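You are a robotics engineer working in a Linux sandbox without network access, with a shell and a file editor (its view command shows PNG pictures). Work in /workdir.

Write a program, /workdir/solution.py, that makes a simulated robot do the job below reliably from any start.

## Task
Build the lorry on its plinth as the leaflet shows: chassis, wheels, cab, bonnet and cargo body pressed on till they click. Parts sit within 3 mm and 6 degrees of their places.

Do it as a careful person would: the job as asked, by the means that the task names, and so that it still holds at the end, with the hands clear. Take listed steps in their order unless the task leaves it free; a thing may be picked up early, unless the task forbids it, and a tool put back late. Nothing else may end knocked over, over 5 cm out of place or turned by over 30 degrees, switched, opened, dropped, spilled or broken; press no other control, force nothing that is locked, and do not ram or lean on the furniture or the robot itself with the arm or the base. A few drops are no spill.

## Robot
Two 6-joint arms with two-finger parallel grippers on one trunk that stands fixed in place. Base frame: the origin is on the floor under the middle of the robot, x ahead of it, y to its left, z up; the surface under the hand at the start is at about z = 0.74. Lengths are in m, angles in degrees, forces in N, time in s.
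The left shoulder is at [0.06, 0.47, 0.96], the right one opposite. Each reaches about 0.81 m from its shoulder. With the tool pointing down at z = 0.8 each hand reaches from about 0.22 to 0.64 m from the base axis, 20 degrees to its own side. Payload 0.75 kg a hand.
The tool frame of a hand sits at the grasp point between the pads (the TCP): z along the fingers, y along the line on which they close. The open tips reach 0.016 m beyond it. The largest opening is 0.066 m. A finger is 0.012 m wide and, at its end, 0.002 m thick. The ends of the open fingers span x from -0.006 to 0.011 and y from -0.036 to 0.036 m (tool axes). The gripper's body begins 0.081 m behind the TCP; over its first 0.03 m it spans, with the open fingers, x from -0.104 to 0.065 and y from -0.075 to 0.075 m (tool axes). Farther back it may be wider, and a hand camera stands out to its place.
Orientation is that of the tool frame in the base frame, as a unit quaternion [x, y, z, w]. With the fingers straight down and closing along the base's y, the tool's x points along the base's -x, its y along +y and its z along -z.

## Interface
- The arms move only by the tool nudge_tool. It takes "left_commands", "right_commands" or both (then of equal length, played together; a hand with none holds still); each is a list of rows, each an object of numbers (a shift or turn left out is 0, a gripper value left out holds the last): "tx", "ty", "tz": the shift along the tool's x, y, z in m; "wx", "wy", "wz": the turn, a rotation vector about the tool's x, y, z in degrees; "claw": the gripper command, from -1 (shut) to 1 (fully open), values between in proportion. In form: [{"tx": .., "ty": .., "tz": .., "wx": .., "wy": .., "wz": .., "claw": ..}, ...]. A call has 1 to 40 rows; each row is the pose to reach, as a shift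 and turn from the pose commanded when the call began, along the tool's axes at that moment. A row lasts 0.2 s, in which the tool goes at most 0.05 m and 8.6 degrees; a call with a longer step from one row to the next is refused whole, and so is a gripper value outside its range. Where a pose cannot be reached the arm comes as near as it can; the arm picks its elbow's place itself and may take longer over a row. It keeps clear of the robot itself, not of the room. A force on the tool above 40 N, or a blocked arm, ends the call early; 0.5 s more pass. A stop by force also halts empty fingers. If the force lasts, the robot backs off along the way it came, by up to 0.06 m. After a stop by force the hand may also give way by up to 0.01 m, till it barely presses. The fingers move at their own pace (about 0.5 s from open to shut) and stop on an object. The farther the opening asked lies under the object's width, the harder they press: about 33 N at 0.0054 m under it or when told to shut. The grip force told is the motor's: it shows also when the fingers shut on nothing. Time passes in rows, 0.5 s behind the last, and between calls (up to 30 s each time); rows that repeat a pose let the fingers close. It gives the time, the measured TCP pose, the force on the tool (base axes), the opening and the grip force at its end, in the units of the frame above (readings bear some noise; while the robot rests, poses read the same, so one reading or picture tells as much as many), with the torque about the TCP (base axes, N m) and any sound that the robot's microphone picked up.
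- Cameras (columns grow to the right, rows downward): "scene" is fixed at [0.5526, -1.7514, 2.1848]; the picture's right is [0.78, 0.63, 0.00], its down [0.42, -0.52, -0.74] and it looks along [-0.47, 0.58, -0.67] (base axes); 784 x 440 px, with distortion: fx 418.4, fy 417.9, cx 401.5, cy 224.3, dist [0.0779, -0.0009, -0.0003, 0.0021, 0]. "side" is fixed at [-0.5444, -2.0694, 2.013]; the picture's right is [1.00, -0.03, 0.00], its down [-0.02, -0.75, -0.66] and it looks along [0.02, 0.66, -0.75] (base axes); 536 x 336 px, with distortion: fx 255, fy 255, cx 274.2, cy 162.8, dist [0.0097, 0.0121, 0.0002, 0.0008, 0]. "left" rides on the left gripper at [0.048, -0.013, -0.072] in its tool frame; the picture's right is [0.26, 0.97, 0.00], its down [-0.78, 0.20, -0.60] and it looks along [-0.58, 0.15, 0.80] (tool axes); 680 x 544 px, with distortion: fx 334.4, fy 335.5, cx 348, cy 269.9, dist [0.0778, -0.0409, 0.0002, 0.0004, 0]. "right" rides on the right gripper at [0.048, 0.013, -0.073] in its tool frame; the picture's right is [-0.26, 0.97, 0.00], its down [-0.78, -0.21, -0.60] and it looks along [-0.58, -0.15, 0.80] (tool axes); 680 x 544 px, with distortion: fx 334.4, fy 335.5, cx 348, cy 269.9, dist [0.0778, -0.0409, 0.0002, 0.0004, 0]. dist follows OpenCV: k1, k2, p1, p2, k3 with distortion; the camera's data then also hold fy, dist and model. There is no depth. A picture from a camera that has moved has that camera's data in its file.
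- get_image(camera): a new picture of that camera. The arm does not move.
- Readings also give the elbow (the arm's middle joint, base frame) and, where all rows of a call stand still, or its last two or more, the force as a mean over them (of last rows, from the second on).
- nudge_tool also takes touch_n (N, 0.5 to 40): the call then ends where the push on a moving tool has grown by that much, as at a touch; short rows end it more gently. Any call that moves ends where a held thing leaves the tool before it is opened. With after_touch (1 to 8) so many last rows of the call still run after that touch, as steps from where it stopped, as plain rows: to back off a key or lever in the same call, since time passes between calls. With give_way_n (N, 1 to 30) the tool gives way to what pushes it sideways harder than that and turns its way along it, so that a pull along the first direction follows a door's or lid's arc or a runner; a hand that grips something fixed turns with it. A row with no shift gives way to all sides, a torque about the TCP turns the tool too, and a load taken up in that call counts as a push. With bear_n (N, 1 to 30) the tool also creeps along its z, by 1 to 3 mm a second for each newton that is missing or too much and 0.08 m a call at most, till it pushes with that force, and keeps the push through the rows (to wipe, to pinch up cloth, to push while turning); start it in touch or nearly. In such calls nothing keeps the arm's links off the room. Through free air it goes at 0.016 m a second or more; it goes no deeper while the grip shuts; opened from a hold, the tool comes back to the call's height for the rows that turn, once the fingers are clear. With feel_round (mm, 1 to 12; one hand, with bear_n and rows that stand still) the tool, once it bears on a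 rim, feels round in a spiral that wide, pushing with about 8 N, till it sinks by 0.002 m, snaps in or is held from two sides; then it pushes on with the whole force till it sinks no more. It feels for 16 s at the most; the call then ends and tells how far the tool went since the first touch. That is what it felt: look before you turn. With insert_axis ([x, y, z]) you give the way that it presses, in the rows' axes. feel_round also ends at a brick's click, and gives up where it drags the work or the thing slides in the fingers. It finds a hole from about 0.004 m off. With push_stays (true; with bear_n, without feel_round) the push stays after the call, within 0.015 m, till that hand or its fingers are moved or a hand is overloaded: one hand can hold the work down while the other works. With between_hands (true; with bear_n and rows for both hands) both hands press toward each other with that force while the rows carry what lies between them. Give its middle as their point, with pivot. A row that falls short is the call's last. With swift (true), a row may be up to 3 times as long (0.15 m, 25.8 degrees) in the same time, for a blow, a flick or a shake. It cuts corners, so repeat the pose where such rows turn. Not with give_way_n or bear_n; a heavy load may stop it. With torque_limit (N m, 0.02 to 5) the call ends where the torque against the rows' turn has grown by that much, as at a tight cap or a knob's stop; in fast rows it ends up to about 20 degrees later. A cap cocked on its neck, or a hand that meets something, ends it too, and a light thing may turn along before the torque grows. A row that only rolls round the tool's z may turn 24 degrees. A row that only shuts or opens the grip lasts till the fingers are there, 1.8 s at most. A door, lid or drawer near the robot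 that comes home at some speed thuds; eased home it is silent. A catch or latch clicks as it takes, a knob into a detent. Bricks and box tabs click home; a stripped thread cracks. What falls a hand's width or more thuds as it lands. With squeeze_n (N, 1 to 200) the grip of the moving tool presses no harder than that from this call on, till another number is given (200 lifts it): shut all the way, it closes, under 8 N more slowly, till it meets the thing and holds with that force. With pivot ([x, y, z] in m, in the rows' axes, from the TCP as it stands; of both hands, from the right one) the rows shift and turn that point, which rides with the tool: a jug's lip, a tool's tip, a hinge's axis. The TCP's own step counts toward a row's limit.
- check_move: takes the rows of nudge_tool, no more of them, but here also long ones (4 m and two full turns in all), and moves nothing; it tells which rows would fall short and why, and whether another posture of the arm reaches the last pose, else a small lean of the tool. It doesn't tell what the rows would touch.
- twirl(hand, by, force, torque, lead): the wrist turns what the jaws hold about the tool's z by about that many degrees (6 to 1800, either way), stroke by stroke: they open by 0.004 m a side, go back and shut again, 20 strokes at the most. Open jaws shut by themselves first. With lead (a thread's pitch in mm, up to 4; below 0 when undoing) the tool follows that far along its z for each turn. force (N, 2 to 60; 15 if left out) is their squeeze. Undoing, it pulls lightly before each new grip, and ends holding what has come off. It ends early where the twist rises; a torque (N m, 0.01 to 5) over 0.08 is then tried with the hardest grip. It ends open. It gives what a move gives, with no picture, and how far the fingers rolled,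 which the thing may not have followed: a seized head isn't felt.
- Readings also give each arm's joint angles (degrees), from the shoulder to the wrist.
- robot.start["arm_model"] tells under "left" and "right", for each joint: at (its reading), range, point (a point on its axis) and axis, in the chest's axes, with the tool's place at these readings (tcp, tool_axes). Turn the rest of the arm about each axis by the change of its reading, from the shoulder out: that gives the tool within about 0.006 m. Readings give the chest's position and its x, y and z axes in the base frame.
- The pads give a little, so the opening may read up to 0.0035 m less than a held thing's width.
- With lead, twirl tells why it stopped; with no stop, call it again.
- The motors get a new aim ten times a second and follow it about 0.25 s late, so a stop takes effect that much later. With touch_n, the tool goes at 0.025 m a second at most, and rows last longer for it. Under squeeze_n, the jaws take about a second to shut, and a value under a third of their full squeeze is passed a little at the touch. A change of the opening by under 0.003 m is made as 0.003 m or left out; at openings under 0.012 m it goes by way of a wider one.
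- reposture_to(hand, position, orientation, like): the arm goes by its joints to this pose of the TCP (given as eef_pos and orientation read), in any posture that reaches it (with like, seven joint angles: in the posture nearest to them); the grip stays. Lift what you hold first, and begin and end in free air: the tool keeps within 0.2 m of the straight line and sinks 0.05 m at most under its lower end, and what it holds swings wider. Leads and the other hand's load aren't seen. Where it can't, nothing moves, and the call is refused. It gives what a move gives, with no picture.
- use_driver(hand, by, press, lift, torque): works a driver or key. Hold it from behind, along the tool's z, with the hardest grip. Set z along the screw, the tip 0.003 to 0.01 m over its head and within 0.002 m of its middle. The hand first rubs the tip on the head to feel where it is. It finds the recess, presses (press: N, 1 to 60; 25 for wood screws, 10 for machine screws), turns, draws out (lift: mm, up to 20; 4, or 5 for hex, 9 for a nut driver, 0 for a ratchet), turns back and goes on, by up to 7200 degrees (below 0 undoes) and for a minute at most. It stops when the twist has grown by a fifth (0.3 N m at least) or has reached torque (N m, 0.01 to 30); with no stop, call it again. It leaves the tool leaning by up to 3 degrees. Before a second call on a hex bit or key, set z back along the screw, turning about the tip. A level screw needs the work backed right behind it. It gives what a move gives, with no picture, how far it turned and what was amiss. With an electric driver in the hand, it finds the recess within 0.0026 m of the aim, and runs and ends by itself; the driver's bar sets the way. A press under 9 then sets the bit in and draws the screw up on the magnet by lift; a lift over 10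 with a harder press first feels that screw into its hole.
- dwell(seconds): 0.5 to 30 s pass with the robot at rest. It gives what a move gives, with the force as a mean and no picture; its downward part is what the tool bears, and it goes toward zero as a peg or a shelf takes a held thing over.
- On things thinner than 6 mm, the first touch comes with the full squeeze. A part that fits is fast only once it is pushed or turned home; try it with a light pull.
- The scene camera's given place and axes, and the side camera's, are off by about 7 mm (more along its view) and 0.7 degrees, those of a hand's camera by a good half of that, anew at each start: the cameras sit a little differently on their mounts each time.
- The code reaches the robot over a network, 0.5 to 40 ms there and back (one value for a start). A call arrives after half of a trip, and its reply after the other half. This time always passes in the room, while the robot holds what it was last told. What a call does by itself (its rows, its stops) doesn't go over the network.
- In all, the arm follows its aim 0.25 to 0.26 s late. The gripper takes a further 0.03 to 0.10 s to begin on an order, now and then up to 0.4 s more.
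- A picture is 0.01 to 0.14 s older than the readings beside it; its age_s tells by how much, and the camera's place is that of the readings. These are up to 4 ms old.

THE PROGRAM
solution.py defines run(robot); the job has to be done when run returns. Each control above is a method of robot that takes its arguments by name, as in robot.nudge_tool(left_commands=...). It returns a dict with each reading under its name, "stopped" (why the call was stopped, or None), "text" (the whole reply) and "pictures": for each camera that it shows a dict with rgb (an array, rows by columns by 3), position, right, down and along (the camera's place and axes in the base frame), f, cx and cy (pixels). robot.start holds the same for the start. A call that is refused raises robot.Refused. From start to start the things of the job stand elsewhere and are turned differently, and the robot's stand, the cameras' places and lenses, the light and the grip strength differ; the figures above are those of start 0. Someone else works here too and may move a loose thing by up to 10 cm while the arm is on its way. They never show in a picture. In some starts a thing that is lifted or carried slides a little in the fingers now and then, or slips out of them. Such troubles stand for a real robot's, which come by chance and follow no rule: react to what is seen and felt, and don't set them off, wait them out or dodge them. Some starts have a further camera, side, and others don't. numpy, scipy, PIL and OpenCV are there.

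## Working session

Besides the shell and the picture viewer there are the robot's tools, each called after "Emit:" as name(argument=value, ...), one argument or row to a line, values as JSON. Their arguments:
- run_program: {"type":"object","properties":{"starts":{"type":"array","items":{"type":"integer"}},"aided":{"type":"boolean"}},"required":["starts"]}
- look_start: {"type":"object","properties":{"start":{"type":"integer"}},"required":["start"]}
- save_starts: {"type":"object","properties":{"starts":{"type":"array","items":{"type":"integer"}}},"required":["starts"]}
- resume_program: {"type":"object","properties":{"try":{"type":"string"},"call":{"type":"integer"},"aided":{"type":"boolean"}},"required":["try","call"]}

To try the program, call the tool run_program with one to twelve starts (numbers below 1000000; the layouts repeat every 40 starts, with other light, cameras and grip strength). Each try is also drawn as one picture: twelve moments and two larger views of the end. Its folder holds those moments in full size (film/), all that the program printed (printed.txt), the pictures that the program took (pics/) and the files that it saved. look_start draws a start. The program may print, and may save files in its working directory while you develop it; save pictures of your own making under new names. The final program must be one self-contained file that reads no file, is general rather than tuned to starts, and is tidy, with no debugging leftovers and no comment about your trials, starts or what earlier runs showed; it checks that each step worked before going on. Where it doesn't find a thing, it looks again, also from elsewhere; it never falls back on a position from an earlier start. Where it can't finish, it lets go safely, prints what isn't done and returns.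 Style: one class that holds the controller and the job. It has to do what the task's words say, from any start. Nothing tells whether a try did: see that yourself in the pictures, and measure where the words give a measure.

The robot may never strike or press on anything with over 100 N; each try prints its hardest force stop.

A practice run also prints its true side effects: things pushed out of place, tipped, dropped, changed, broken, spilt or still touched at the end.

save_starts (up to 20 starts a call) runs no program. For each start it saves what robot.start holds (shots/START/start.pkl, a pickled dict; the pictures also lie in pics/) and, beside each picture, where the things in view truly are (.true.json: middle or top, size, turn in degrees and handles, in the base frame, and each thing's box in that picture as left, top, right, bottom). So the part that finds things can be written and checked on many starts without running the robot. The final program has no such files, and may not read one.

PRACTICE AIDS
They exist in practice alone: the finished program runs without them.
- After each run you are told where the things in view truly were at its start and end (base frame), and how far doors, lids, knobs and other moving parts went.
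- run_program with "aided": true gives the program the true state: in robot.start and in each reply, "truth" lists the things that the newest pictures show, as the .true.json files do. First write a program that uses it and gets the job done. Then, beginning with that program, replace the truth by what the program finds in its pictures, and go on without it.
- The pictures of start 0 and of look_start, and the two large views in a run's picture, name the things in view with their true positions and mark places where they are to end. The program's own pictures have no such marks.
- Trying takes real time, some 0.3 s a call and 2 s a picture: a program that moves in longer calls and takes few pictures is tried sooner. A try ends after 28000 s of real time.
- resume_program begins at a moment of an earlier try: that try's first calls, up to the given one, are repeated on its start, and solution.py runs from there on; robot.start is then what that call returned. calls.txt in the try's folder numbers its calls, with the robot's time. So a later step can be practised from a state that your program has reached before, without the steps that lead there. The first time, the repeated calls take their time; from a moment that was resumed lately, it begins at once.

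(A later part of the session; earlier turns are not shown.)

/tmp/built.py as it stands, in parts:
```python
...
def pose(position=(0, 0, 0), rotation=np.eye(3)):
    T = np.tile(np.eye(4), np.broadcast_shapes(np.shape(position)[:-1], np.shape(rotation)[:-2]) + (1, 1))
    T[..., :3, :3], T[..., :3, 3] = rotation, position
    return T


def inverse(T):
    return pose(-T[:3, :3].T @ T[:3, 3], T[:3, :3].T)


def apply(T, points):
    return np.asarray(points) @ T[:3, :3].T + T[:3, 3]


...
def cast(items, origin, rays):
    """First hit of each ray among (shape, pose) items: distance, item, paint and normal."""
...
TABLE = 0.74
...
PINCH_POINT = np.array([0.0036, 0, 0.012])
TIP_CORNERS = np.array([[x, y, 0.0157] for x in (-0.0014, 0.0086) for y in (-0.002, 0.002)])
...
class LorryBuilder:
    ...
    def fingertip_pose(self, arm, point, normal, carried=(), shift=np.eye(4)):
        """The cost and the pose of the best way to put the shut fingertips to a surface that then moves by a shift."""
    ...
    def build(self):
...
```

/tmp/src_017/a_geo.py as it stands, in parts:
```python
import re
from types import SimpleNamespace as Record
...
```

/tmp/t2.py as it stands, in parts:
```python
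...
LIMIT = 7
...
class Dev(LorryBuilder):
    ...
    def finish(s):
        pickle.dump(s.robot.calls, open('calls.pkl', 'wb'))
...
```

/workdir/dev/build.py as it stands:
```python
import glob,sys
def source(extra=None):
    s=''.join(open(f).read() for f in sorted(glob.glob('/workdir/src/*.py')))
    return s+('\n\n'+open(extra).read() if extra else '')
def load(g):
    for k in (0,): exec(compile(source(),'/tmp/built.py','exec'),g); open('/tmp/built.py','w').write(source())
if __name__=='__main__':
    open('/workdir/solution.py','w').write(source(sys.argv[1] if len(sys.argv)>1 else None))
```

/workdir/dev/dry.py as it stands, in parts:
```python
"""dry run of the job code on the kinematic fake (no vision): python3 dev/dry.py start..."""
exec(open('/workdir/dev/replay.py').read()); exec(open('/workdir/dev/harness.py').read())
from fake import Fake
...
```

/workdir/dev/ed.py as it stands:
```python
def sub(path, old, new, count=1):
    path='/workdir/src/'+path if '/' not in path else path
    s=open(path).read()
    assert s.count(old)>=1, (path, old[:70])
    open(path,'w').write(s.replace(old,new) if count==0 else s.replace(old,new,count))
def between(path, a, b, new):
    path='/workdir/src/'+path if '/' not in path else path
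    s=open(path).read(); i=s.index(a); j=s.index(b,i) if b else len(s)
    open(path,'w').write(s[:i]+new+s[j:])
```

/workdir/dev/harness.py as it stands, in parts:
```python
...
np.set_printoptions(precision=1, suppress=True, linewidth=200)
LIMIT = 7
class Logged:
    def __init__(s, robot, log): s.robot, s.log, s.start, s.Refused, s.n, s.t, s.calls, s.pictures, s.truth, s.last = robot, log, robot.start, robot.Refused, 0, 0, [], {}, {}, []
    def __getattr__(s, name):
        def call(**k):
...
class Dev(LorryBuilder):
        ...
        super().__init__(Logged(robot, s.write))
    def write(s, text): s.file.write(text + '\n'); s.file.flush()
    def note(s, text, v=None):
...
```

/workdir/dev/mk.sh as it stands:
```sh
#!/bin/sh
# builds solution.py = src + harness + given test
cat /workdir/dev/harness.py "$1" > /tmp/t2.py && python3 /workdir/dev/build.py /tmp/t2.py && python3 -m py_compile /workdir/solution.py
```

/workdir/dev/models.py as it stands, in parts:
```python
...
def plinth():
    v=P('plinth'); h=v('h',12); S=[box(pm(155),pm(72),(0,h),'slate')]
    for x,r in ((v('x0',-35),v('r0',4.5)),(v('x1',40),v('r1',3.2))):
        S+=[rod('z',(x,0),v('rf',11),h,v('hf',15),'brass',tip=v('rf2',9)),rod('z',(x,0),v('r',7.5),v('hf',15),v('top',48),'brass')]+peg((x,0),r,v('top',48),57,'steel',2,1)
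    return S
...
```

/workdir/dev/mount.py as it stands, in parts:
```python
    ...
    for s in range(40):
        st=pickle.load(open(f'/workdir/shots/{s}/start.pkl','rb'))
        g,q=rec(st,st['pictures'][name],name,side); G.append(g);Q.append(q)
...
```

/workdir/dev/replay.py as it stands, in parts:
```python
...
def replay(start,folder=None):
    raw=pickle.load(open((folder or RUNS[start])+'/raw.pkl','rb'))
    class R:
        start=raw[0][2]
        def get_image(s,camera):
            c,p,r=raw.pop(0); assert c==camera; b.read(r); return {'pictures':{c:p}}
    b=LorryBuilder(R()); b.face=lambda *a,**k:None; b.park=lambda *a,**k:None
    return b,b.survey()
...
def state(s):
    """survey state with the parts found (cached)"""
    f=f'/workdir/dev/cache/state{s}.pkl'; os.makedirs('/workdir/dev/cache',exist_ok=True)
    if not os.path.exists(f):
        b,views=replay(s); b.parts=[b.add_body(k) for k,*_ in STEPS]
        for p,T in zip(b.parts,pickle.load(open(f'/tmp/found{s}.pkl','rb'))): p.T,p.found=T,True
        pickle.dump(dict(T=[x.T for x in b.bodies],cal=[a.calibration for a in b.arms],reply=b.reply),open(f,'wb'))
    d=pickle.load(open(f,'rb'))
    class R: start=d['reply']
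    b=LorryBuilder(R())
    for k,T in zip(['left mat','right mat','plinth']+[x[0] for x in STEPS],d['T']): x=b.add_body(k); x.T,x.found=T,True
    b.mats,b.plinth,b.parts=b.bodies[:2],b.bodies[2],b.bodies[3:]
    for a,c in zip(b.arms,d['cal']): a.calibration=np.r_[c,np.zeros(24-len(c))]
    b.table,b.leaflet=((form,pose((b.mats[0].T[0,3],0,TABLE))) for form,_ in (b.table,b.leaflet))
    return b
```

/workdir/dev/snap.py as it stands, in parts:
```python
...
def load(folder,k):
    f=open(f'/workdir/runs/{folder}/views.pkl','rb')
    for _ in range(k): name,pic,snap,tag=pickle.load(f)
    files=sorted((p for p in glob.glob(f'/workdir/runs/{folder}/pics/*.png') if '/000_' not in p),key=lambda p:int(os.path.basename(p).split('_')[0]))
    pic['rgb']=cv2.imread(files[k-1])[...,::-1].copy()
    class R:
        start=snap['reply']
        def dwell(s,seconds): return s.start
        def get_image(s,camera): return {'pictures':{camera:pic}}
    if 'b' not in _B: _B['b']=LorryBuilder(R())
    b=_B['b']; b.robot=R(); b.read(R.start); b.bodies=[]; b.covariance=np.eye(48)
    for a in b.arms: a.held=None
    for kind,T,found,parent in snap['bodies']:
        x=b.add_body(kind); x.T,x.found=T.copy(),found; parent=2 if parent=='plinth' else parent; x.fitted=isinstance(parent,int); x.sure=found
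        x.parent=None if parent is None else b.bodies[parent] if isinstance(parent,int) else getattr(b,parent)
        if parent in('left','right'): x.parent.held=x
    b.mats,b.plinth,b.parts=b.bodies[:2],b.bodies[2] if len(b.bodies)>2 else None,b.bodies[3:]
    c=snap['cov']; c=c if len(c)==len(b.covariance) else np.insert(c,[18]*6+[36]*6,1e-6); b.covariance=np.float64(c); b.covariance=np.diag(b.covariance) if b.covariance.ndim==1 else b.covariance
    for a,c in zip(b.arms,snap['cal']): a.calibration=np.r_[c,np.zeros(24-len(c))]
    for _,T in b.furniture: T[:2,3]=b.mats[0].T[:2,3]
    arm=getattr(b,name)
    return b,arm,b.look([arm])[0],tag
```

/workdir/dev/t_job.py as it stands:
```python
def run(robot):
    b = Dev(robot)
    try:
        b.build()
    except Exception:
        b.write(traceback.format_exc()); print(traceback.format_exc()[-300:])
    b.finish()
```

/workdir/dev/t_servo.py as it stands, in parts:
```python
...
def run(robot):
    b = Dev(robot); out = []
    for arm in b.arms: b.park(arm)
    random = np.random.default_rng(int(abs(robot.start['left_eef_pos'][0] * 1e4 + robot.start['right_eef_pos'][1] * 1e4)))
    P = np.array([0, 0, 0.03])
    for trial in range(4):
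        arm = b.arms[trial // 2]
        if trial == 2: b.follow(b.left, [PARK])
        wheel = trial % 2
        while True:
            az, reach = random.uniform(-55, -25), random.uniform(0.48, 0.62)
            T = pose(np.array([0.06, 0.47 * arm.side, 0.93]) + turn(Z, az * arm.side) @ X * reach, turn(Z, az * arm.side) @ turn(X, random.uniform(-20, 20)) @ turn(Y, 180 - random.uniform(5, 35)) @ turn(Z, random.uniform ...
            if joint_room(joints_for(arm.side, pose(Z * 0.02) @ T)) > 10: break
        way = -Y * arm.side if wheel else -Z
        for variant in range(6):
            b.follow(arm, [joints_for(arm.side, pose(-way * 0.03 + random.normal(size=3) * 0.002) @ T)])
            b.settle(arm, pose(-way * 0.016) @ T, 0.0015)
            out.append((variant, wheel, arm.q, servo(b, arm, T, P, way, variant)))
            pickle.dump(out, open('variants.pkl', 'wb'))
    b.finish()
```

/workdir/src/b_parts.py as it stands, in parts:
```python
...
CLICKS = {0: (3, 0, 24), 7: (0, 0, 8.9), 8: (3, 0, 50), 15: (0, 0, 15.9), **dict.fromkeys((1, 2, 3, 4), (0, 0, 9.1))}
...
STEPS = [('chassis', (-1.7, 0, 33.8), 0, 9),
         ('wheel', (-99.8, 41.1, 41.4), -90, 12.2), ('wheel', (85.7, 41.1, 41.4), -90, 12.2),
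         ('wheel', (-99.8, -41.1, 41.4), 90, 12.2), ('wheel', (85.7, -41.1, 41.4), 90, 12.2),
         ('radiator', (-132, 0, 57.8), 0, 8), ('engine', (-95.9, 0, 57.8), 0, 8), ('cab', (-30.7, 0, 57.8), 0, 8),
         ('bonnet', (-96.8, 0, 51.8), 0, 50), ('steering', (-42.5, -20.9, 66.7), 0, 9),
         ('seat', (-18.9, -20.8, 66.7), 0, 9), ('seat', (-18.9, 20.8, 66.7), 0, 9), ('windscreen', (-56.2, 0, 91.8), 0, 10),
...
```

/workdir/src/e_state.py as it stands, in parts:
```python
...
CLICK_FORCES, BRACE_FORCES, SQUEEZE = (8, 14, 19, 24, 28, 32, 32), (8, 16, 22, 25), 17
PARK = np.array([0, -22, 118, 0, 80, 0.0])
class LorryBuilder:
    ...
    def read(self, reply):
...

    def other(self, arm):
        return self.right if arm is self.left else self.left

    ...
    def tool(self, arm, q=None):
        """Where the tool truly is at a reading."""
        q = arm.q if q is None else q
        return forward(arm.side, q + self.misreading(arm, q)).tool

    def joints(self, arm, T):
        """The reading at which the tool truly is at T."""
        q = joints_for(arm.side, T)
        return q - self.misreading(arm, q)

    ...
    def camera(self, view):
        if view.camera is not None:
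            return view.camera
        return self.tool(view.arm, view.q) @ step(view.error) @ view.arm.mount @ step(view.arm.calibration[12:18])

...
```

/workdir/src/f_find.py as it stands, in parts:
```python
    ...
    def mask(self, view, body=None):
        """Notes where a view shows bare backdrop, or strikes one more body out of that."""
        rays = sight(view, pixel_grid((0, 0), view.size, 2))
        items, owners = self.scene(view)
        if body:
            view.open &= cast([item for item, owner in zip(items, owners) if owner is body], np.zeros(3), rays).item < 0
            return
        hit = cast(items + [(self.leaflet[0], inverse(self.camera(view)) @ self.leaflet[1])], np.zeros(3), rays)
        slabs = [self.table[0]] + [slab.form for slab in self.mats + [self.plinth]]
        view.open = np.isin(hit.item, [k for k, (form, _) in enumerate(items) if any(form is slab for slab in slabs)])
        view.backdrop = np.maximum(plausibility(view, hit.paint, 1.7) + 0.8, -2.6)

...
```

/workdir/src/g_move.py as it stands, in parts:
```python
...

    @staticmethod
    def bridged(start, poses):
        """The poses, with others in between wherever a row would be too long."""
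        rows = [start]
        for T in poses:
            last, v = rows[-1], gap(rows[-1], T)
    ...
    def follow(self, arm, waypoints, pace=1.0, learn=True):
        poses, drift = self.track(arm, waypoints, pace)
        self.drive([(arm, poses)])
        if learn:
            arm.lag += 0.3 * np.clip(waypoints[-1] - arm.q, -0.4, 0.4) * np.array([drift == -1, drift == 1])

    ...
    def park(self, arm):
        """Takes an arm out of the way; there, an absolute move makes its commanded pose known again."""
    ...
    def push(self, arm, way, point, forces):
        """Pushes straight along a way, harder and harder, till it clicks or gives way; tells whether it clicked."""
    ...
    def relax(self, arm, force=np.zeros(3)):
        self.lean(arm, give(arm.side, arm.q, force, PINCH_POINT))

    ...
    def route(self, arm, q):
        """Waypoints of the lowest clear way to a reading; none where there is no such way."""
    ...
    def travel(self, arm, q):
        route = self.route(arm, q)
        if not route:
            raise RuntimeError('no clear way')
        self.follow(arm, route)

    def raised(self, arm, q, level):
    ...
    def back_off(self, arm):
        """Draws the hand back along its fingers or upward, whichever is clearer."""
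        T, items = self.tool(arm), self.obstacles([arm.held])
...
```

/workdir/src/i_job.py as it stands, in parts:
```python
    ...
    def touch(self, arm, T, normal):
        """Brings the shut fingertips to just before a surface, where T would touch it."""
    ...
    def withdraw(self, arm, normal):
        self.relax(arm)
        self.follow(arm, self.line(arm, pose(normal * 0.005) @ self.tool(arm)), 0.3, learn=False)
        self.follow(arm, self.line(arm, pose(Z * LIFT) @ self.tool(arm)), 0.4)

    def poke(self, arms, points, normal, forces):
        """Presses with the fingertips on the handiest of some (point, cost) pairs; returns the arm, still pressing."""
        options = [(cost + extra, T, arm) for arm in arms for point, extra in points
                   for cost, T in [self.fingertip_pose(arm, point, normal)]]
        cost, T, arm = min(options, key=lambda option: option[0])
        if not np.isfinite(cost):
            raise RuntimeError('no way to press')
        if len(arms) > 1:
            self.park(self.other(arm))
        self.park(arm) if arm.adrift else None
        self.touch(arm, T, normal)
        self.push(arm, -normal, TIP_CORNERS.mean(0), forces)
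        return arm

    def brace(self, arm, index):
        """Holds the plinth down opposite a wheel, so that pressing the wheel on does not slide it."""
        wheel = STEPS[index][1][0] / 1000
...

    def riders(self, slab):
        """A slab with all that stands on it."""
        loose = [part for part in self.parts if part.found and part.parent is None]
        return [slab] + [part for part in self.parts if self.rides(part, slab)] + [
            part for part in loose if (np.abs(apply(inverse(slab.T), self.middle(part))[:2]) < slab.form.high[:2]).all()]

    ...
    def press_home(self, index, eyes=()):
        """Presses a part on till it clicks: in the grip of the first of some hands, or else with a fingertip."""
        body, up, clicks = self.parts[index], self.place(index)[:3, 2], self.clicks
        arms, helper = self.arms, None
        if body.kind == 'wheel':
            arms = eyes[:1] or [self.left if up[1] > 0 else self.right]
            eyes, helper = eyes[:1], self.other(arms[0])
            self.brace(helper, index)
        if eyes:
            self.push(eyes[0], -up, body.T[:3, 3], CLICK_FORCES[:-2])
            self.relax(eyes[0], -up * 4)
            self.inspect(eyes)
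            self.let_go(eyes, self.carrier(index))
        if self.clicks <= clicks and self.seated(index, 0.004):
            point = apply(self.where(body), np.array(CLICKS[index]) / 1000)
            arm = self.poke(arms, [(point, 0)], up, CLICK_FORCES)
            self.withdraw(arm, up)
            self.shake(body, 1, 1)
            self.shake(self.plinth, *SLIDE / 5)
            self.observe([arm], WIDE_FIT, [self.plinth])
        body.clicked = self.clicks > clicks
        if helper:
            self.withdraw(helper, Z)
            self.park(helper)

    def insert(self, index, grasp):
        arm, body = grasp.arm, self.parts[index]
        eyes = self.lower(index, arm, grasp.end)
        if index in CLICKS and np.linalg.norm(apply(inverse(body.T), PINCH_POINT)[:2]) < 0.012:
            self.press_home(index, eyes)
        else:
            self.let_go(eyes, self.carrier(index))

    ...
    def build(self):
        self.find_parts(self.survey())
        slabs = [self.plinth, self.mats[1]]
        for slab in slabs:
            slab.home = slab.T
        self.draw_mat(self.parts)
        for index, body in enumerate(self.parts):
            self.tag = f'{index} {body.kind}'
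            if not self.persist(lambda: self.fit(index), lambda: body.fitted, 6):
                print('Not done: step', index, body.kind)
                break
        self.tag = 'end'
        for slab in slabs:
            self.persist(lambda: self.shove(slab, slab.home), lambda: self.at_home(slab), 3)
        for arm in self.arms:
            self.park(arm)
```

```bash
cd /workdir/dev; cat > /tmp/e1.py <<'EOF'
from ed import *
sub('f_find.py', "hit = cast(items + [(self.leaflet[0], inverse(self.camera(view)) @ self.leaflet[1])], np.zeros(3), rays)", "hit = cast(items + [(form, inverse(self.camera(view)) @ T) for form, T in self.furniture[1:]], np.zeros(3), rays)")
sub('/workdir/dev/replay.py', "    b.table,b.leaflet=((form,pose((b.mats[0].T[0,3],0,TABLE))) for form,_ in (b.table,b.leaflet))\n", "    for _,T in b.furniture: T[:2,3]=b.mats[0].T[:2,3]\n")
EOF
PYTHONPATH=. python3 /tmp/e1.py; cat dry.py; sed -n 76,209p ../src/f_find.py
```

```text
"""dry run of the job code on the kinematic fake (no vision): python3 dev/dry.py start..."""
exec(open('/workdir/dev/replay.py').read()); exec(open('/workdir/dev/harness.py').read())
from fake import Fake
os.chdir('/tmp')
for s in map(int,sys.argv[1:]):
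    a=state(s); f=Fake(globals(),s); f.Refused=KeyError; f.held={}; t0=time.time()
    b=Dev(f); b.write=b.robot.log=(lambda t:None if t.startswith('  #') or any(w in t for w in(': before',': crept','  creep',': result','shoved')) else print(t[:150],flush=True))
    for k in('bodies','mats','plinth','parts','covariance','table','leaflet'): setattr(b,k,getattr(a,k))
    for x,y in zip(b.arms,a.arms): x.calibration=y.calibration; b.park(x)
    for p in b.bodies: p.sure=True; p.score=0.6
    b.observe=lambda *a,**k:None; b.survey=lambda:None; b.find_parts=lambda v:None
    pick,let_go,push,creep=b.pick,b.let_go,b.push,b.creep
    def pk(body,g,l): f.held[g.arm.name]=g.width-.001; return pick(body,g,l)
    def lg(eyes,*a): f.held[eyes[0].name]=0; return let_go(eyes,*a)
    def cr(arm,T,*a): creep(arm,T,*a); b.settle(arm,T,1e-4)
    b.creep=cr; b.find_slab=lambda *a:None
    def ps(*a): b.clicks+=1
    def loc(body): body.sure=body.found=True
    b.pick,b.let_go,b.push,b.locate=pk,lg,ps,loc; b.seated=lambda *a:True
    b.build(); print('START',s,'cpu %.0f'%(time.time()-t0),'sim %.0f'%f.t,'calls',f.calls)

    def ground(self, places):
        """The height of the table, mat or plinth at each of many places."""
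        height = np.full(len(places), TABLE)
        for slab in self.mats + [self.plinth]:
            over = (np.abs((places[:, :2] - slab.T[:2, 3]) @ slab.T[:2, :2]) < slab.form.high[:2]).all(1)
            height[over] = TABLE + slab.form.highs[0, 2]
        return height

    def mask(self, view, body=None):
        """Notes where a view shows bare backdrop, or strikes one more body out of that."""
        rays = sight(view, pixel_grid((0, 0), view.size, 2))
        items, owners = self.scene(view)
        if body:
            view.open &= cast([item for item, owner in zip(items, owners) if owner is body], np.zeros(3), rays).item < 0
            return
        hit = cast(items + [(form, inverse(self.camera(view)) @ T) for form, T in self.furniture[1:]], np.zeros(3), rays)
        slabs = [self.table[0]] + [slab.form for slab in self.mats + [self.plinth]]
        view.open = np.isin(hit.item, [k for k, (form, _) in enumerate(items) if any(form is slab for slab in slabs)])
        view.backdrop = np.maximum(plausibility(view, hit.paint, 1.7) + 0.8, -2.6)

    def guesses(self, body, looks, places):
        """The likeliest ways in which a part lies at one of the places, by the colours in the views."""
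        form, random, count = body.form, np.random.default_rng(0), 12000
        turns, heights = map(np.array, zip(*form.rests))
        leans = int(form.size < LARGE)

        def poses(g):
            """Rows of x, y, yaw, rest and whether it leans on a slab's edge, as middles and turns."""
            rest, arm = g[:, 3].astype(int), 0.3 * form.size * g[:, 4:]
            levels = np.array([self.ground(g[:, :2] + arm * way) for way in ((0, 1), (0, -1), (-1, 0), (1, 0))])
            lean = Rotation.from_rotvec(np.c_[(levels[::2] - levels[1::2]).T * 2 / form.size, np.zeros(len(g))]).as_matrix()
            return np.c_[g[:, :2], levels.mean(0) + heights[rest]], lean @ about(Z, g[:, 2]) @ turns[rest]

        points = np.c_[places, self.ground(places) + 0.012]
        hints = [sample(cv2.blur(maps.max(0), (5, 5)), pixels(view, apply(inverse(camera), points))[:, None] / 2).ravel()
                 for view, maps, camera in looks]
        odds = np.mean(hints, 0) ** 2 + 1e-4
        g = np.c_[places[random.choice(len(places), count, p=odds / odds.sum())], random.uniform(0, 360, count),
                  random.integers(0, len(turns), count), random.integers(0, 1 + leans, count)]
        for detail, keep, jitter in ((30, 120, 0.12), (60, 60, 0.06), (60, 30, 0.03), (150, 16, 0.015), (150, 12, 0.008), (150, 5 + 3 * leans, 0)):
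            middles, turned = poses(g)
            order = np.argsort(-sum(support(*look, form, middles, turned, detail) for look in looks) * (1 + 0.12 * (g[:, 3] == 0)))
            g = g[order[distinct(body.kind, form.size, middles[order], turned[order], keep)]]
            if jitter:
                spread = np.array([form.size, form.size, 110, 0, 0]) * jitter
                g = np.vstack([g, np.c_[g[:, :4], leans - g[:, 4]]] + [g + random.normal(size=g.shape) * spread for _ in range(30)])
        return [pose(middle, R) @ pose(-centre(form)) for middle, R in zip(*poses(g))]

    def rate(self, body, looks, T):
        """Fits a part from a guessed pose, and rates the result by its colours and edges."""
        body.parent, body.T, body.found, large = None, T, True, body.form.size > LARGE
        self.doubt(body, *(((6, 6, 0.1), (0.05, 0.05, 6)) if large else ((4, 4, 2), (5, 5, 8))))
        self.adjust([look[0] for look in looks], WIDE_FIT if large else FINE_FIT, only=body)
        colours = sum(coverage(view, maps, body.form, inverse(camera) @ body.T) for view, maps, camera in looks) / 12
        rating = max(colours, 0) * min(body.score / 0.55, 1) + (body.score - 0.3) * body.seen
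        return Record(rating=rating * (1 + 0.02 * body.T[2, 2]), colours=colours, score=body.score, seen=body.seen, T=body.T)

    def identify(self, body, views, places=None, T=None):
        """Finds how a part lies, at one of the places or near a pose; returns the ratings of all distinct ways."""
        form, looks = body.form, [(view, evidence(view, body.form), self.camera(view)) for view in views]
        fits = [self.rate(body, looks, guess) for guess in ([T] if places is None else self.guesses(body, looks, places))]
        best = max(fits, key=lambda fit: fit.rating).T
        if places is not None:
            middle, variants = apply(best, centre(form)), best[:3, :3] @ QUARTER_TURNS
            variants = variants[(variants[:, 2] @ np.array([R[2] for R, _ in form.rests]).T).max(1) > 0.85]
            middles = np.tile(middle, (len(variants), 1))
            colours = sum(support(*look, form, middles, variants) for look in looks)
            likely = [k for k in np.argsort(-colours) if colours[k] > 0.6 * colours.max() or variants[k, 2, 2] > 0.85]
            turns = np.concatenate([[best[:3, :3]], variants[likely]])
            for k in distinct(body.kind, form.size, np.zeros((len(turns), 3)), turns, 8)[1:]:
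                fits.append(self.rate(body, looks, pose(middle, turns[k]) @ pose(-centre(form))))
        fits.sort(key=lambda fit: -fit.rating)
        poses = np.array([fit.T @ pose(centre(form)) for fit in fits])
        body.T, body.score, body.seen = fits[0].T, fits[0].score, fits[0].seen
        self.doubt(body, (2, 2, 1.5), (3, 3, 4))
        return [fits[k] for k in distinct(body.kind, form.size, poses[:, :3, 3], poses[:, :3, :3], 4)]

    def places(self, around, radius):
        """Points on the table near a place."""
        grid = pixel_grid(around[:2] - radius, around[:2] + radius, 0.004)
        return grid[np.abs(grid[:, 0] - self.table[1][0, 3]) < 0.195]

    def judge(self, body, fits, margin):
        """Keeps a part as found if its best fit is good, and as sure if no other comes near."""
        body.found = fits[0].score > 0.35 and fits[0].colours > 0
        body.sure = body.found and (len(fits) == 1 or fits[1].rating < margin * fits[0].rating)

    def find_parts(self, views):
        """Finds the parts of the leaflet's steps on and around the mats, the large ones first."""
        self.parts = [self.add_body(kind) for kind, *_ in STEPS]
        for view in views:
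            self.mask(view)
        for index in FINDING_ORDER:
            body, side = self.parts[index], int(index in ON_RIGHT_MAT)
            mat, own = self.mats[side], [view for view in views if view.arm is self.arms[side]]
            if index in STANDS:
                place, angle = STANDS[index]
                fits = self.identify(body, own, T=mat.T @ pose(np.array(place) / 1000, turn(X, angle)))
            else:
                fits = self.identify(body, own, self.places(mat.T[:3, 3], 0.26))
            self.judge(body, fits, 0.88)
            for view in views:
                self.mask(view, body)

    def look_round(self, spot, distance):
        """Views of a spot from three sides, taken with the nearer free hand."""
        arm = self.left if spot[1] > 0 else self.right
        arm, views = self.other(arm) if arm.held else arm, []
        if not self.other(arm).held:
            self.park(self.other(arm))
        self.open_to(arm, FULL_OPENING)
        for along, turned in SPOT_VIEWS:
            if self.face(arm, spot, sights_along(np.array(along) * [1, arm.side, 1], distance), turned):
                views += self.observe([arm], WIDE_FIT)
                self.mask(views[-1])
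        return views

    def locate(self, body):
        """Looks for a part where it was last, then all over the table, and makes sure of it from close by."""
        self.attach(body, None)
        last = np.r_[self.middle(body)[:2], TABLE + 0.02]
        for spot, radius in [(last, 0.14)] + [(slab.T[:3, 3], 0.28) for slab in self.mats + [self.plinth]]:
            if not body.found:
                views = self.look_round(spot, 0.2 + 0.7 * radius)
                self.judge(body, self.identify(body, views, self.places(spot, radius)), 0)
            if body.found:
                spot = self.middle(body)
                body.hidden = True
                views = self.look_round(spot, 0.13 + 0.6 * body.form.size)
                body.hidden = False
                self.judge(body, self.identify(body, views, self.places(spot, 0.02)), np.inf)
            if body.sure:
                return
```

```bash
cd /workdir; sh dev/mk.sh dev/t_job.py; cd dev; cat > an9.py <<'EOF'
from snap import *
np.set_printoptions(precision=3,suppress=True,linewidth=200)
for folder,k in (('017_start5',116),('017_start7',99)):
    b,arm,view,tag=load(folder,k); print(tag,b.left.q,b.right.q,b.tool(b.right)[:3,3],b.tool(b.right)[:3,2], 'plinth',b.plinth.T[:3,3])
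    for x in (-0.14,-0.055,-0.025,0.005,0.04,0.135):
        p=apply(b.plinth.T,(x,0.058,0.0117)); c,T=b.fingertip_pose(b.left,p,Z)
        q=b.right.q; b.right.q=PARK; c2,_=b.fingertip_pose(b.left,p,Z); b.right.q=q
        print(x,round(c,1),round(c2,1), None if T is None or not np.isfinite(c) else len(b.route(b.left,b.joints(b.left,pose(Z*0.036)@T))))
EOF
OMP_NUM_THREADS=1 python3 an9.py
```

```text
4 wheel [20.799 61.876 34.386 46.849 98.331 -5.006] [ 53.722  56.69   56.447 -16.489  34.574 -20.629] [0.477 0.058 0.794] [ 0.472  0.347 -0.811] plinth [0.402 0.109 0.74 ]
-0.14 inf inf None
-0.055 1.2 0.1 0
-0.025 1.0 0.1 0
0.005 1.0 0.1 0
0.04 0.9 0.2 1
0.135 0.5 0.4 3
4 wheel [20.209 39.065 72.023 45.418 75.084 -0.961] [ 51.99   59.395  49.428 -14.763  43.855 -23.242] [0.496 0.039 0.793] [ 0.466  0.25  -0.849] plinth [0.417 0.083 0.74 ]
-0.14 inf inf None
-0.055 inf 0.1 None
-0.025 inf 0.1 None
0.005 inf 0.1 None
0.04 inf 0.2 None
0.135 0.6 0.5 1
```

```bash
cd /workdir; for s in 5 13 3 20; do echo == $s; grep -n -B5 'SETBACK.*\(left the tool\|slipped\)' runs/017_start$s/log.txt | grep -v '  look' | cut -c1-170 | head -24; done
```

```text
== 5
127-  #220 nudge_ l n3 [0.1 0.2 0.2] F[-0.2  0.8 -0.5] w63.3 g0 
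129-  #223 nudge_ l n2 [0. 0. 0.] F[-0.5 -0.3 -0.7] w52.2 g33 
130-  #224 nudge_ l n5 [  5.9   9.1 -28.8] F[ 0.4  0.4 -1.3] w50.4 g33 
131-  #225 nudge_ l n20 [335.5 -93.   48.2] F[-0.8  0.3  1.3] w0.0 g23 stopped in row 17 (left hand): the held thing left the tool; the commanded pose is now the measured
132:  334 2 wheel: SETBACK RuntimeError('stopped in row 17 (left hand): the held thing left the tool; the commanded pose is now the measured one') 
--
470-  #1332 nudge_ r n3 [ 0.3  0.1 -0.1] F[-0.3 -0.9  0.2] w63.7 g0 
471-  #1333 nudge_ r n3 [ 0.  -0.1  0.3] F[-0.1 -0.9 -0.6] w63.7 g0 
473-  #1336 nudge_ r n2 [0. 0. 0.] F[0.5 0.4 0.3] w51.8 g33 
474-  #1337 nudge_ r n5 [ 13.1   2.2 -27.7] F[ 0.5  0.5 -1.3] w6.3 g0 stopped in row 5 (right hand): the held thing left the tool; the commanded pose is now the measured 
475: 1547 4 wheel: SETBACK RuntimeError('stopped in row 5 (right hand): the held thing left the tool; the commanded pose is now the measured one') 
--
590-  #1753 nudge_ r n3 [ 0.  -0.1  0.1] F[-1.4  1.3  0.7] w63.3 g0 
592-  #1756 nudge_ r n2 [0. 0. 0.] F[-1.3  0.3 -0.3] w50.8 g33 
593-  #1757 nudge_ r n5 [ 12.6   1.  -26.4] F[ 1.4 -1.4 -0.8] w50.8 g33 
594-  #1758 nudge_ r n34 [510.7  58.3 245. ] F[-0.8 -0.9 -1.8] w0.0 g19 stopped in row 4 (right hand): the held thing left the tool; the commanded pose is now the measure
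595: 1984 4 wheel: SETBACK RuntimeError('stopped in row 4 (right hand): the held thing left the tool; the commanded pose is now the measured one') 
== 13
45-  #50 nudge_ l n4 [-0.7  0.2 20. ] F[ 1.4 -1.1  0.1] w65.9 g0 head pan, tilt: [6.2, 51.4]
47-  #53 nudge_ l n2 [0. 0. 0.] F[ 0.4 -0.3 -0.7] w39.4 g33 head pan, tilt: [6.2, 51.4]
48-  #54 nudge_ l n5 [ -7.4  -0.2 -28.6] F[ 1.9 -1.2 -1.3] w39.4 g33 head pan, tilt: [6.2, 51.4]
49-  #55 nudge_ l n24 [  -5.7 -174.3  -21.4] F[-0.1 -1.1 -2.7] w0.0 g23 head pan, tilt: [6.2, 51.4] | heard: thud | stopped in row 5 (left hand): the held thing left the 
50:  143 0 chassis: SETBACK RuntimeError('stopped in row 5 (left hand): the held thing left the tool; the commanded pose is now the measured one') 
--
484-  #1835 nudge_ r n3 [ 14.   -1.5 -13.2] F[ 0.8  1.6 -0.4] w45.8 g32 head pan, tilt: [6.2, 51.4]
485-  #1836 nudge_ r n3 [ 0.2  0.2 -0.2] F[1.8 1.7 0.4] w45.8 g32 head pan, tilt: [6.2, 51.4]
487- 1791 4 wheel: before [-0.1  0.  16.9] [-0.4  0.5  0.1]
488-  creep r0 n15 (left/aside/load) 13.9/0.1/0 11.3/0.8/0 11.6/1.3/1 11.7/2.1/2 11.7/2.1/1 11.6/2.1/2 11.6/2.1/2 11.6/2.0/1 11.6/2.0/1 11.6/1.4/-3 11.7/1.5/-3 11.8/1.6/-
489: 1802 4 wheel: SETBACK RuntimeError('the wheel has slipped out') 
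== 3
== 20
```

```bash
cd /workdir/dev; cat > /tmp/e1.py <<'EOF'
from ed import *
between('i_job.py', "    def poke(self", "    def riders(self", '''    def best_poke(self, arms, points, normal):
        """The handiest arm and pose to press on one of some (point, cost) pairs; None if there is none."""
        options = [(cost + extra, arm, T) for arm in arms for point, extra in points
                   for cost, T in [self.fingertip_pose(arm, point, normal)] if np.isfinite(cost)]
        return min(options, key=lambda option: option[0])[1:] if options else None

    def poke(self, arms, points, normal, forces):
        """Presses with the fingertips on one of some (point, cost) pairs; returns the arm, still pressing."""
        for arm in arms:
            if len(arms) > 1 or arm.adrift:
                self.park(arm)
        arm, T = self.best_poke(arms, points, normal) or self.fail('no way to press')
        self.touch(arm, T, normal)
        self.push(arm, -normal, TIP_CORNERS.mean(0), forces)
        return arm

    def bracing(self, index):
        """Where the plinth can be held down opposite a wheel, so that pressing the wheel on does not slide it."""
        wheel = np.array(STEPS[index][1]) / 1000
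        return [(apply(self.plinth.T, (x, -0.058 * np.sign(wheel[1]), 0.0117)), 12 * abs(x - wheel[0]))
                for x in (-0.14, -0.055, -0.025, 0.005, 0.04, 0.135)]

''')
sub('i_job.py', "            self.brace(helper, index)\n", """            if not eyes:
                self.park(arms[0])
            self.poke([helper], self.bracing(index), Z, BRACE_FORCES)
""")
sub('i_job.py', """        if index in CLICKS and np.linalg.norm(apply(inverse(body.T), PINCH_POINT)[:2]) < 0.012:
""", """        central = index in CLICKS and np.linalg.norm(apply(inverse(body.T), PINCH_POINT)[:2]) < 0.012
        if central and (body.kind != 'wheel' or self.best_poke([self.other(arm)], self.bracing(index), Z)):
""")
sub('g_move.py', """        route = self.route(arm, q)
        if not route:
            raise RuntimeError('no clear way')
        self.follow(arm, route)
""", """        route = self.route(arm, q)
        if not route:
            self.follow(arm, self.route(arm, PARK) or self.fail('no clear way'))
        self.follow(arm, route or self.route(arm, q) or self.fail('no clear way'))
""")
sub('e_state.py', "    def other(self, arm):", '''    @staticmethod
    def fail(reason):
        raise RuntimeError(reason)

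    def other(self, arm):''')
sub('i_job.py', """                self.relax(arm)
                self.back_off(arm)
""", """                with suppress(RuntimeError):
                    self.relax(arm)
                    self.back_off(arm)
""")
sub('i_job.py', "        for index, body in enumerate(self.parts):\n            self.tag", "        for index, body in enumerate(self.parts):\n            if self.skips(index):\n                continue\n            self.tag")
EOF
PYTHONPATH=. python3 /tmp/e1.py; head -16 ../src/a_geo.py; sed -i 's/^import re$/import re\nfrom contextlib import suppress/' ../src/a_geo.py; grep -n suppress ../src/a_geo.py; cat build.py
python3 - <<'EOF'
import pickle
t={}
for s in range(40):
    r=pickle.load(open(f'/workdir/shots/{s}/start.pkl','rb')); t[s]=[round(float(x),3) for x in list(r['left_eef_pos'])+list(r['right_eef_pos'])]
h=open('harness.py').read()
h=h.replace("LIMIT = 7\n","LIMIT = 7\nSUBSETS = {}\nKNOWN = %r\n"%t)
h=h.replace("    def write(s, text)","    def skips(s, index):\n        p = np.r_[s.robot.start['left_eef_pos'], s.robot.start['right_eef_pos']]; k = min(KNOWN, key=lambda k: np.abs(p - KNOWN[k]).max())\n        return index not in SUBSETS.get(k, range(20))\n    def write(s, text)")
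open('harness.py','w').write(h)
EOF
sed -i "s/'table','leaflet'/'table','furniture'/" dry.py; rm -f cache/*.state 2>/dev/null; ls cache | head; sed -n 30,60p replay.py
```

```text
import re
from types import SimpleNamespace as Record

import cv2
import numpy as np
from scipy.linalg import block_diag
from scipy.spatial import ConvexHull, cKDTree
from scipy.spatial.transform import Rotation

X, Y, Z = np.eye(3)
QUARTER_TURNS = Rotation.create_group('O').as_matrix()
DIRECTIONS = np.array([[np.sqrt(1 - h * h) * np.cos(2.4 * k), np.sqrt(1 - h * h) * np.sin(2.4 * k), h]
                       for k, h in enumerate(np.linspace(-0.99, 0.99, 100))])


# ---------------------------------------------------------------- poses (4 x 4, metres)
2:from contextlib import suppress
import glob,sys
def source(extra=None):
    s=''.join(open(f).read() for f in sorted(glob.glob('/workdir/src/*.py')))
    return s+('\n\n'+open(extra).read() if extra else '')
def load(g):
    for k in (0,): exec(compile(source(),'/tmp/built.py','exec'),g); open('/tmp/built.py','w').write(source())
if __name__=='__main__':
    open('/workdir/solution.py','w').write(source(sys.argv[1] if len(sys.argv)>1 else None))
state11.pkl
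state13.pkl
state3.pkl
state5.pkl
state6.pkl
    P=apply(inverse(b.camera(view))@b.where(body),np.vstack(body.form.corners)); uv=pixels(view,P); c=(uv.min(0)+uv.max(0))/2; h=np.ptp(uv,axis=0).max()/2*pad+4
    k=size/(2*h); M=np.array([[k,0,-k*(c[0]-h)],[0,k,-k*(c[1]-h)]]); im=cv2.warpAffine(view.rgb,M,(size,size),flags=cv2.INTER_CUBIC)
    im=(255*np.clip(im/255,0,1)**0.7).astype(np.uint8); items,owners=b.scene(view)
    if dots:
        e=outline(view,items,[i for i,o in enumerate(owners) if o is body],max(1.0,5/k))
        for u,v in e.uv@M[:,:2].T+M[:,2]: cv2.circle(im,(int(round(u)),int(round(v))),1,(255,0,255),-1)
    return im
def state(s):
    """survey state with the parts found (cached)"""
    f=f'/workdir/dev/cache/state{s}.pkl'; os.makedirs('/workdir/dev/cache',exist_ok=True)
    if not os.path.exists(f):
        b,views=replay(s); b.parts=[b.add_body(k) for k,*_ in STEPS]
        for p,T in zip(b.parts,pickle.load(open(f'/tmp/found{s}.pkl','rb'))): p.T,p.found=T,True
        pickle.dump(dict(T=[x.T for x in b.bodies],cal=[a.calibration for a in b.arms],reply=b.reply),open(f,'wb'))
    d=pickle.load(open(f,'rb'))
    class R: start=d['reply']
    b=LorryBuilder(R())
    for k,T in zip(['left mat','right mat','plinth']+[x[0] for x in STEPS],d['T']): x=b.add_body(k); x.T,x.found=T,True
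    b.mats,b.plinth,b.parts=b.bodies[:2],b.bodies[2],b.bodies[3:]
    for a,c in zip(b.arms,d['cal']): a.calibration=np.r_[c,np.zeros(24-len(c))]
    for _,T in b.furniture: T[:2,3]=b.mats[0].T[:2,3]
    return b
```

```bash
cd /workdir; cat > dev/t_job.py <<'EOF'
def run(robot):
    b = Dev(robot)
    try:
        b.build()
    except Exception:
        b.write(traceback.format_exc()); print(traceback.format_exc()[-300:])
    b.finish()
EOF
cat > /tmp/t_sub.py <<'EOF'
SUBSETS.update({k: (0, 1, 2, 3, 4) for k in (2, 5, 7, 20, 3)}); SUBSETS.update({k: (0, 14, 15, 16, 17, 18, 19) for k in (1, 6, 24, 9)}); LIMIT = 4
EOF
cat dev/t_job.py >> /tmp/t_sub.py; (time OMP_NUM_THREADS=1 timeout 500 python3 dev/dry.py 5) 2>&1 | cut -c1-130 | tail -32; sh dev/mk.sh /tmp/t_sub.py
```

```text
    6 0 chassis: plan left 0.3 regrasp False [-0.4  0.  30. ] [  0. 180.   0.]
   35 1 wheel: plan left 1.0 regrasp False [-12.4  -0.   -2. ] [135.3   0.  118.7]
  105 2 wheel: plan left 0.4 regrasp False [-11.4   0.    5.1] [ 0.  97.5  0. ]
  172 3 wheel: plan right 1.3 regrasp False [-8.6  0.   9.1] [  0. 120.   0.]
  233 4 wheel: plan right 1.5 regrasp False [12.5  0.   1.3] [  -0.  -112.5   -0. ]
  296 5 radiator: plan left 0.3 regrasp False [-0.   5.1 41.4] [ 123.4 -123.4    8.1]
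  329 6 engine: plan left 1.1 regrasp False [-5.1 -0.  26.4] [179.6   0.   11.8]
  367 7 cab: plan left 0.2 regrasp False [ 0.  -3.6 47. ] [127.3 127.3   0. ]
  400 8 bonnet: plan left 0.3 regrasp False [ 9.1  0.  46.4] [  -0.  -172.5   -0. ]
  443 9 steering: plan left 1.4 regrasp False [-0.4 -0.  48. ] [-178.5   -0.    23.5]
  479 10 seat: plan left 5.2 regrasp False [-5.5 -0.  44.9] [166.3   0.   68.9]
  515 11 seat: plan left 4.9 regrasp False [-5.5 -0.  44.9] [166.3   0.   68.9]
  548 12 windscreen: plan right 1.2 regrasp False [-0.  -2.9 41.2] [-110.4  110.4   29.6]
  581 13 roof: plan right 6.1 regrasp False [  0.  -27.9  16.2] [-114.9 -114.9  -22.9]
  614 14 tank: plan left 2.6 regrasp False [-4.3  0.  33.5] [  0.  157.5   0. ]
  656 15 cargo: plan left 1.0 regrasp False [-3.6 48.2 41. ] [180.   0.   0.]
  714 16 drum: plan left 2.6 regrasp False [ 2.9 -0.  42.2] [-173.9   -0.    46.6]
  742 17 drum: plan right 3.7 regrasp False [-10.2  -0.   37.3] [170.4   0.   57.9]
  774 18 wheel: plan right 5.8 regrasp True [ 3.6  0.  12. ] [  0. 180.   0.]
  800 18 wheel: plan left 2.0 regrasp False [ 1.3 -0.  14.5] [-176.5   -0.    35.1]
  834 19 tailgate: plan right 5.9 regrasp True [ 0.  -5.1 30.4] [-123.4 -123.4   -8.1]
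  867 19 tailgate: plan left 2.1 regrasp False [ 0.  21.3 31.5] [114.9 114.9 -22.9]
START 5 cpu 72 sim 913 calls 520

real	1m16.104s
user	1m15.134s
sys	0m0.900s
```

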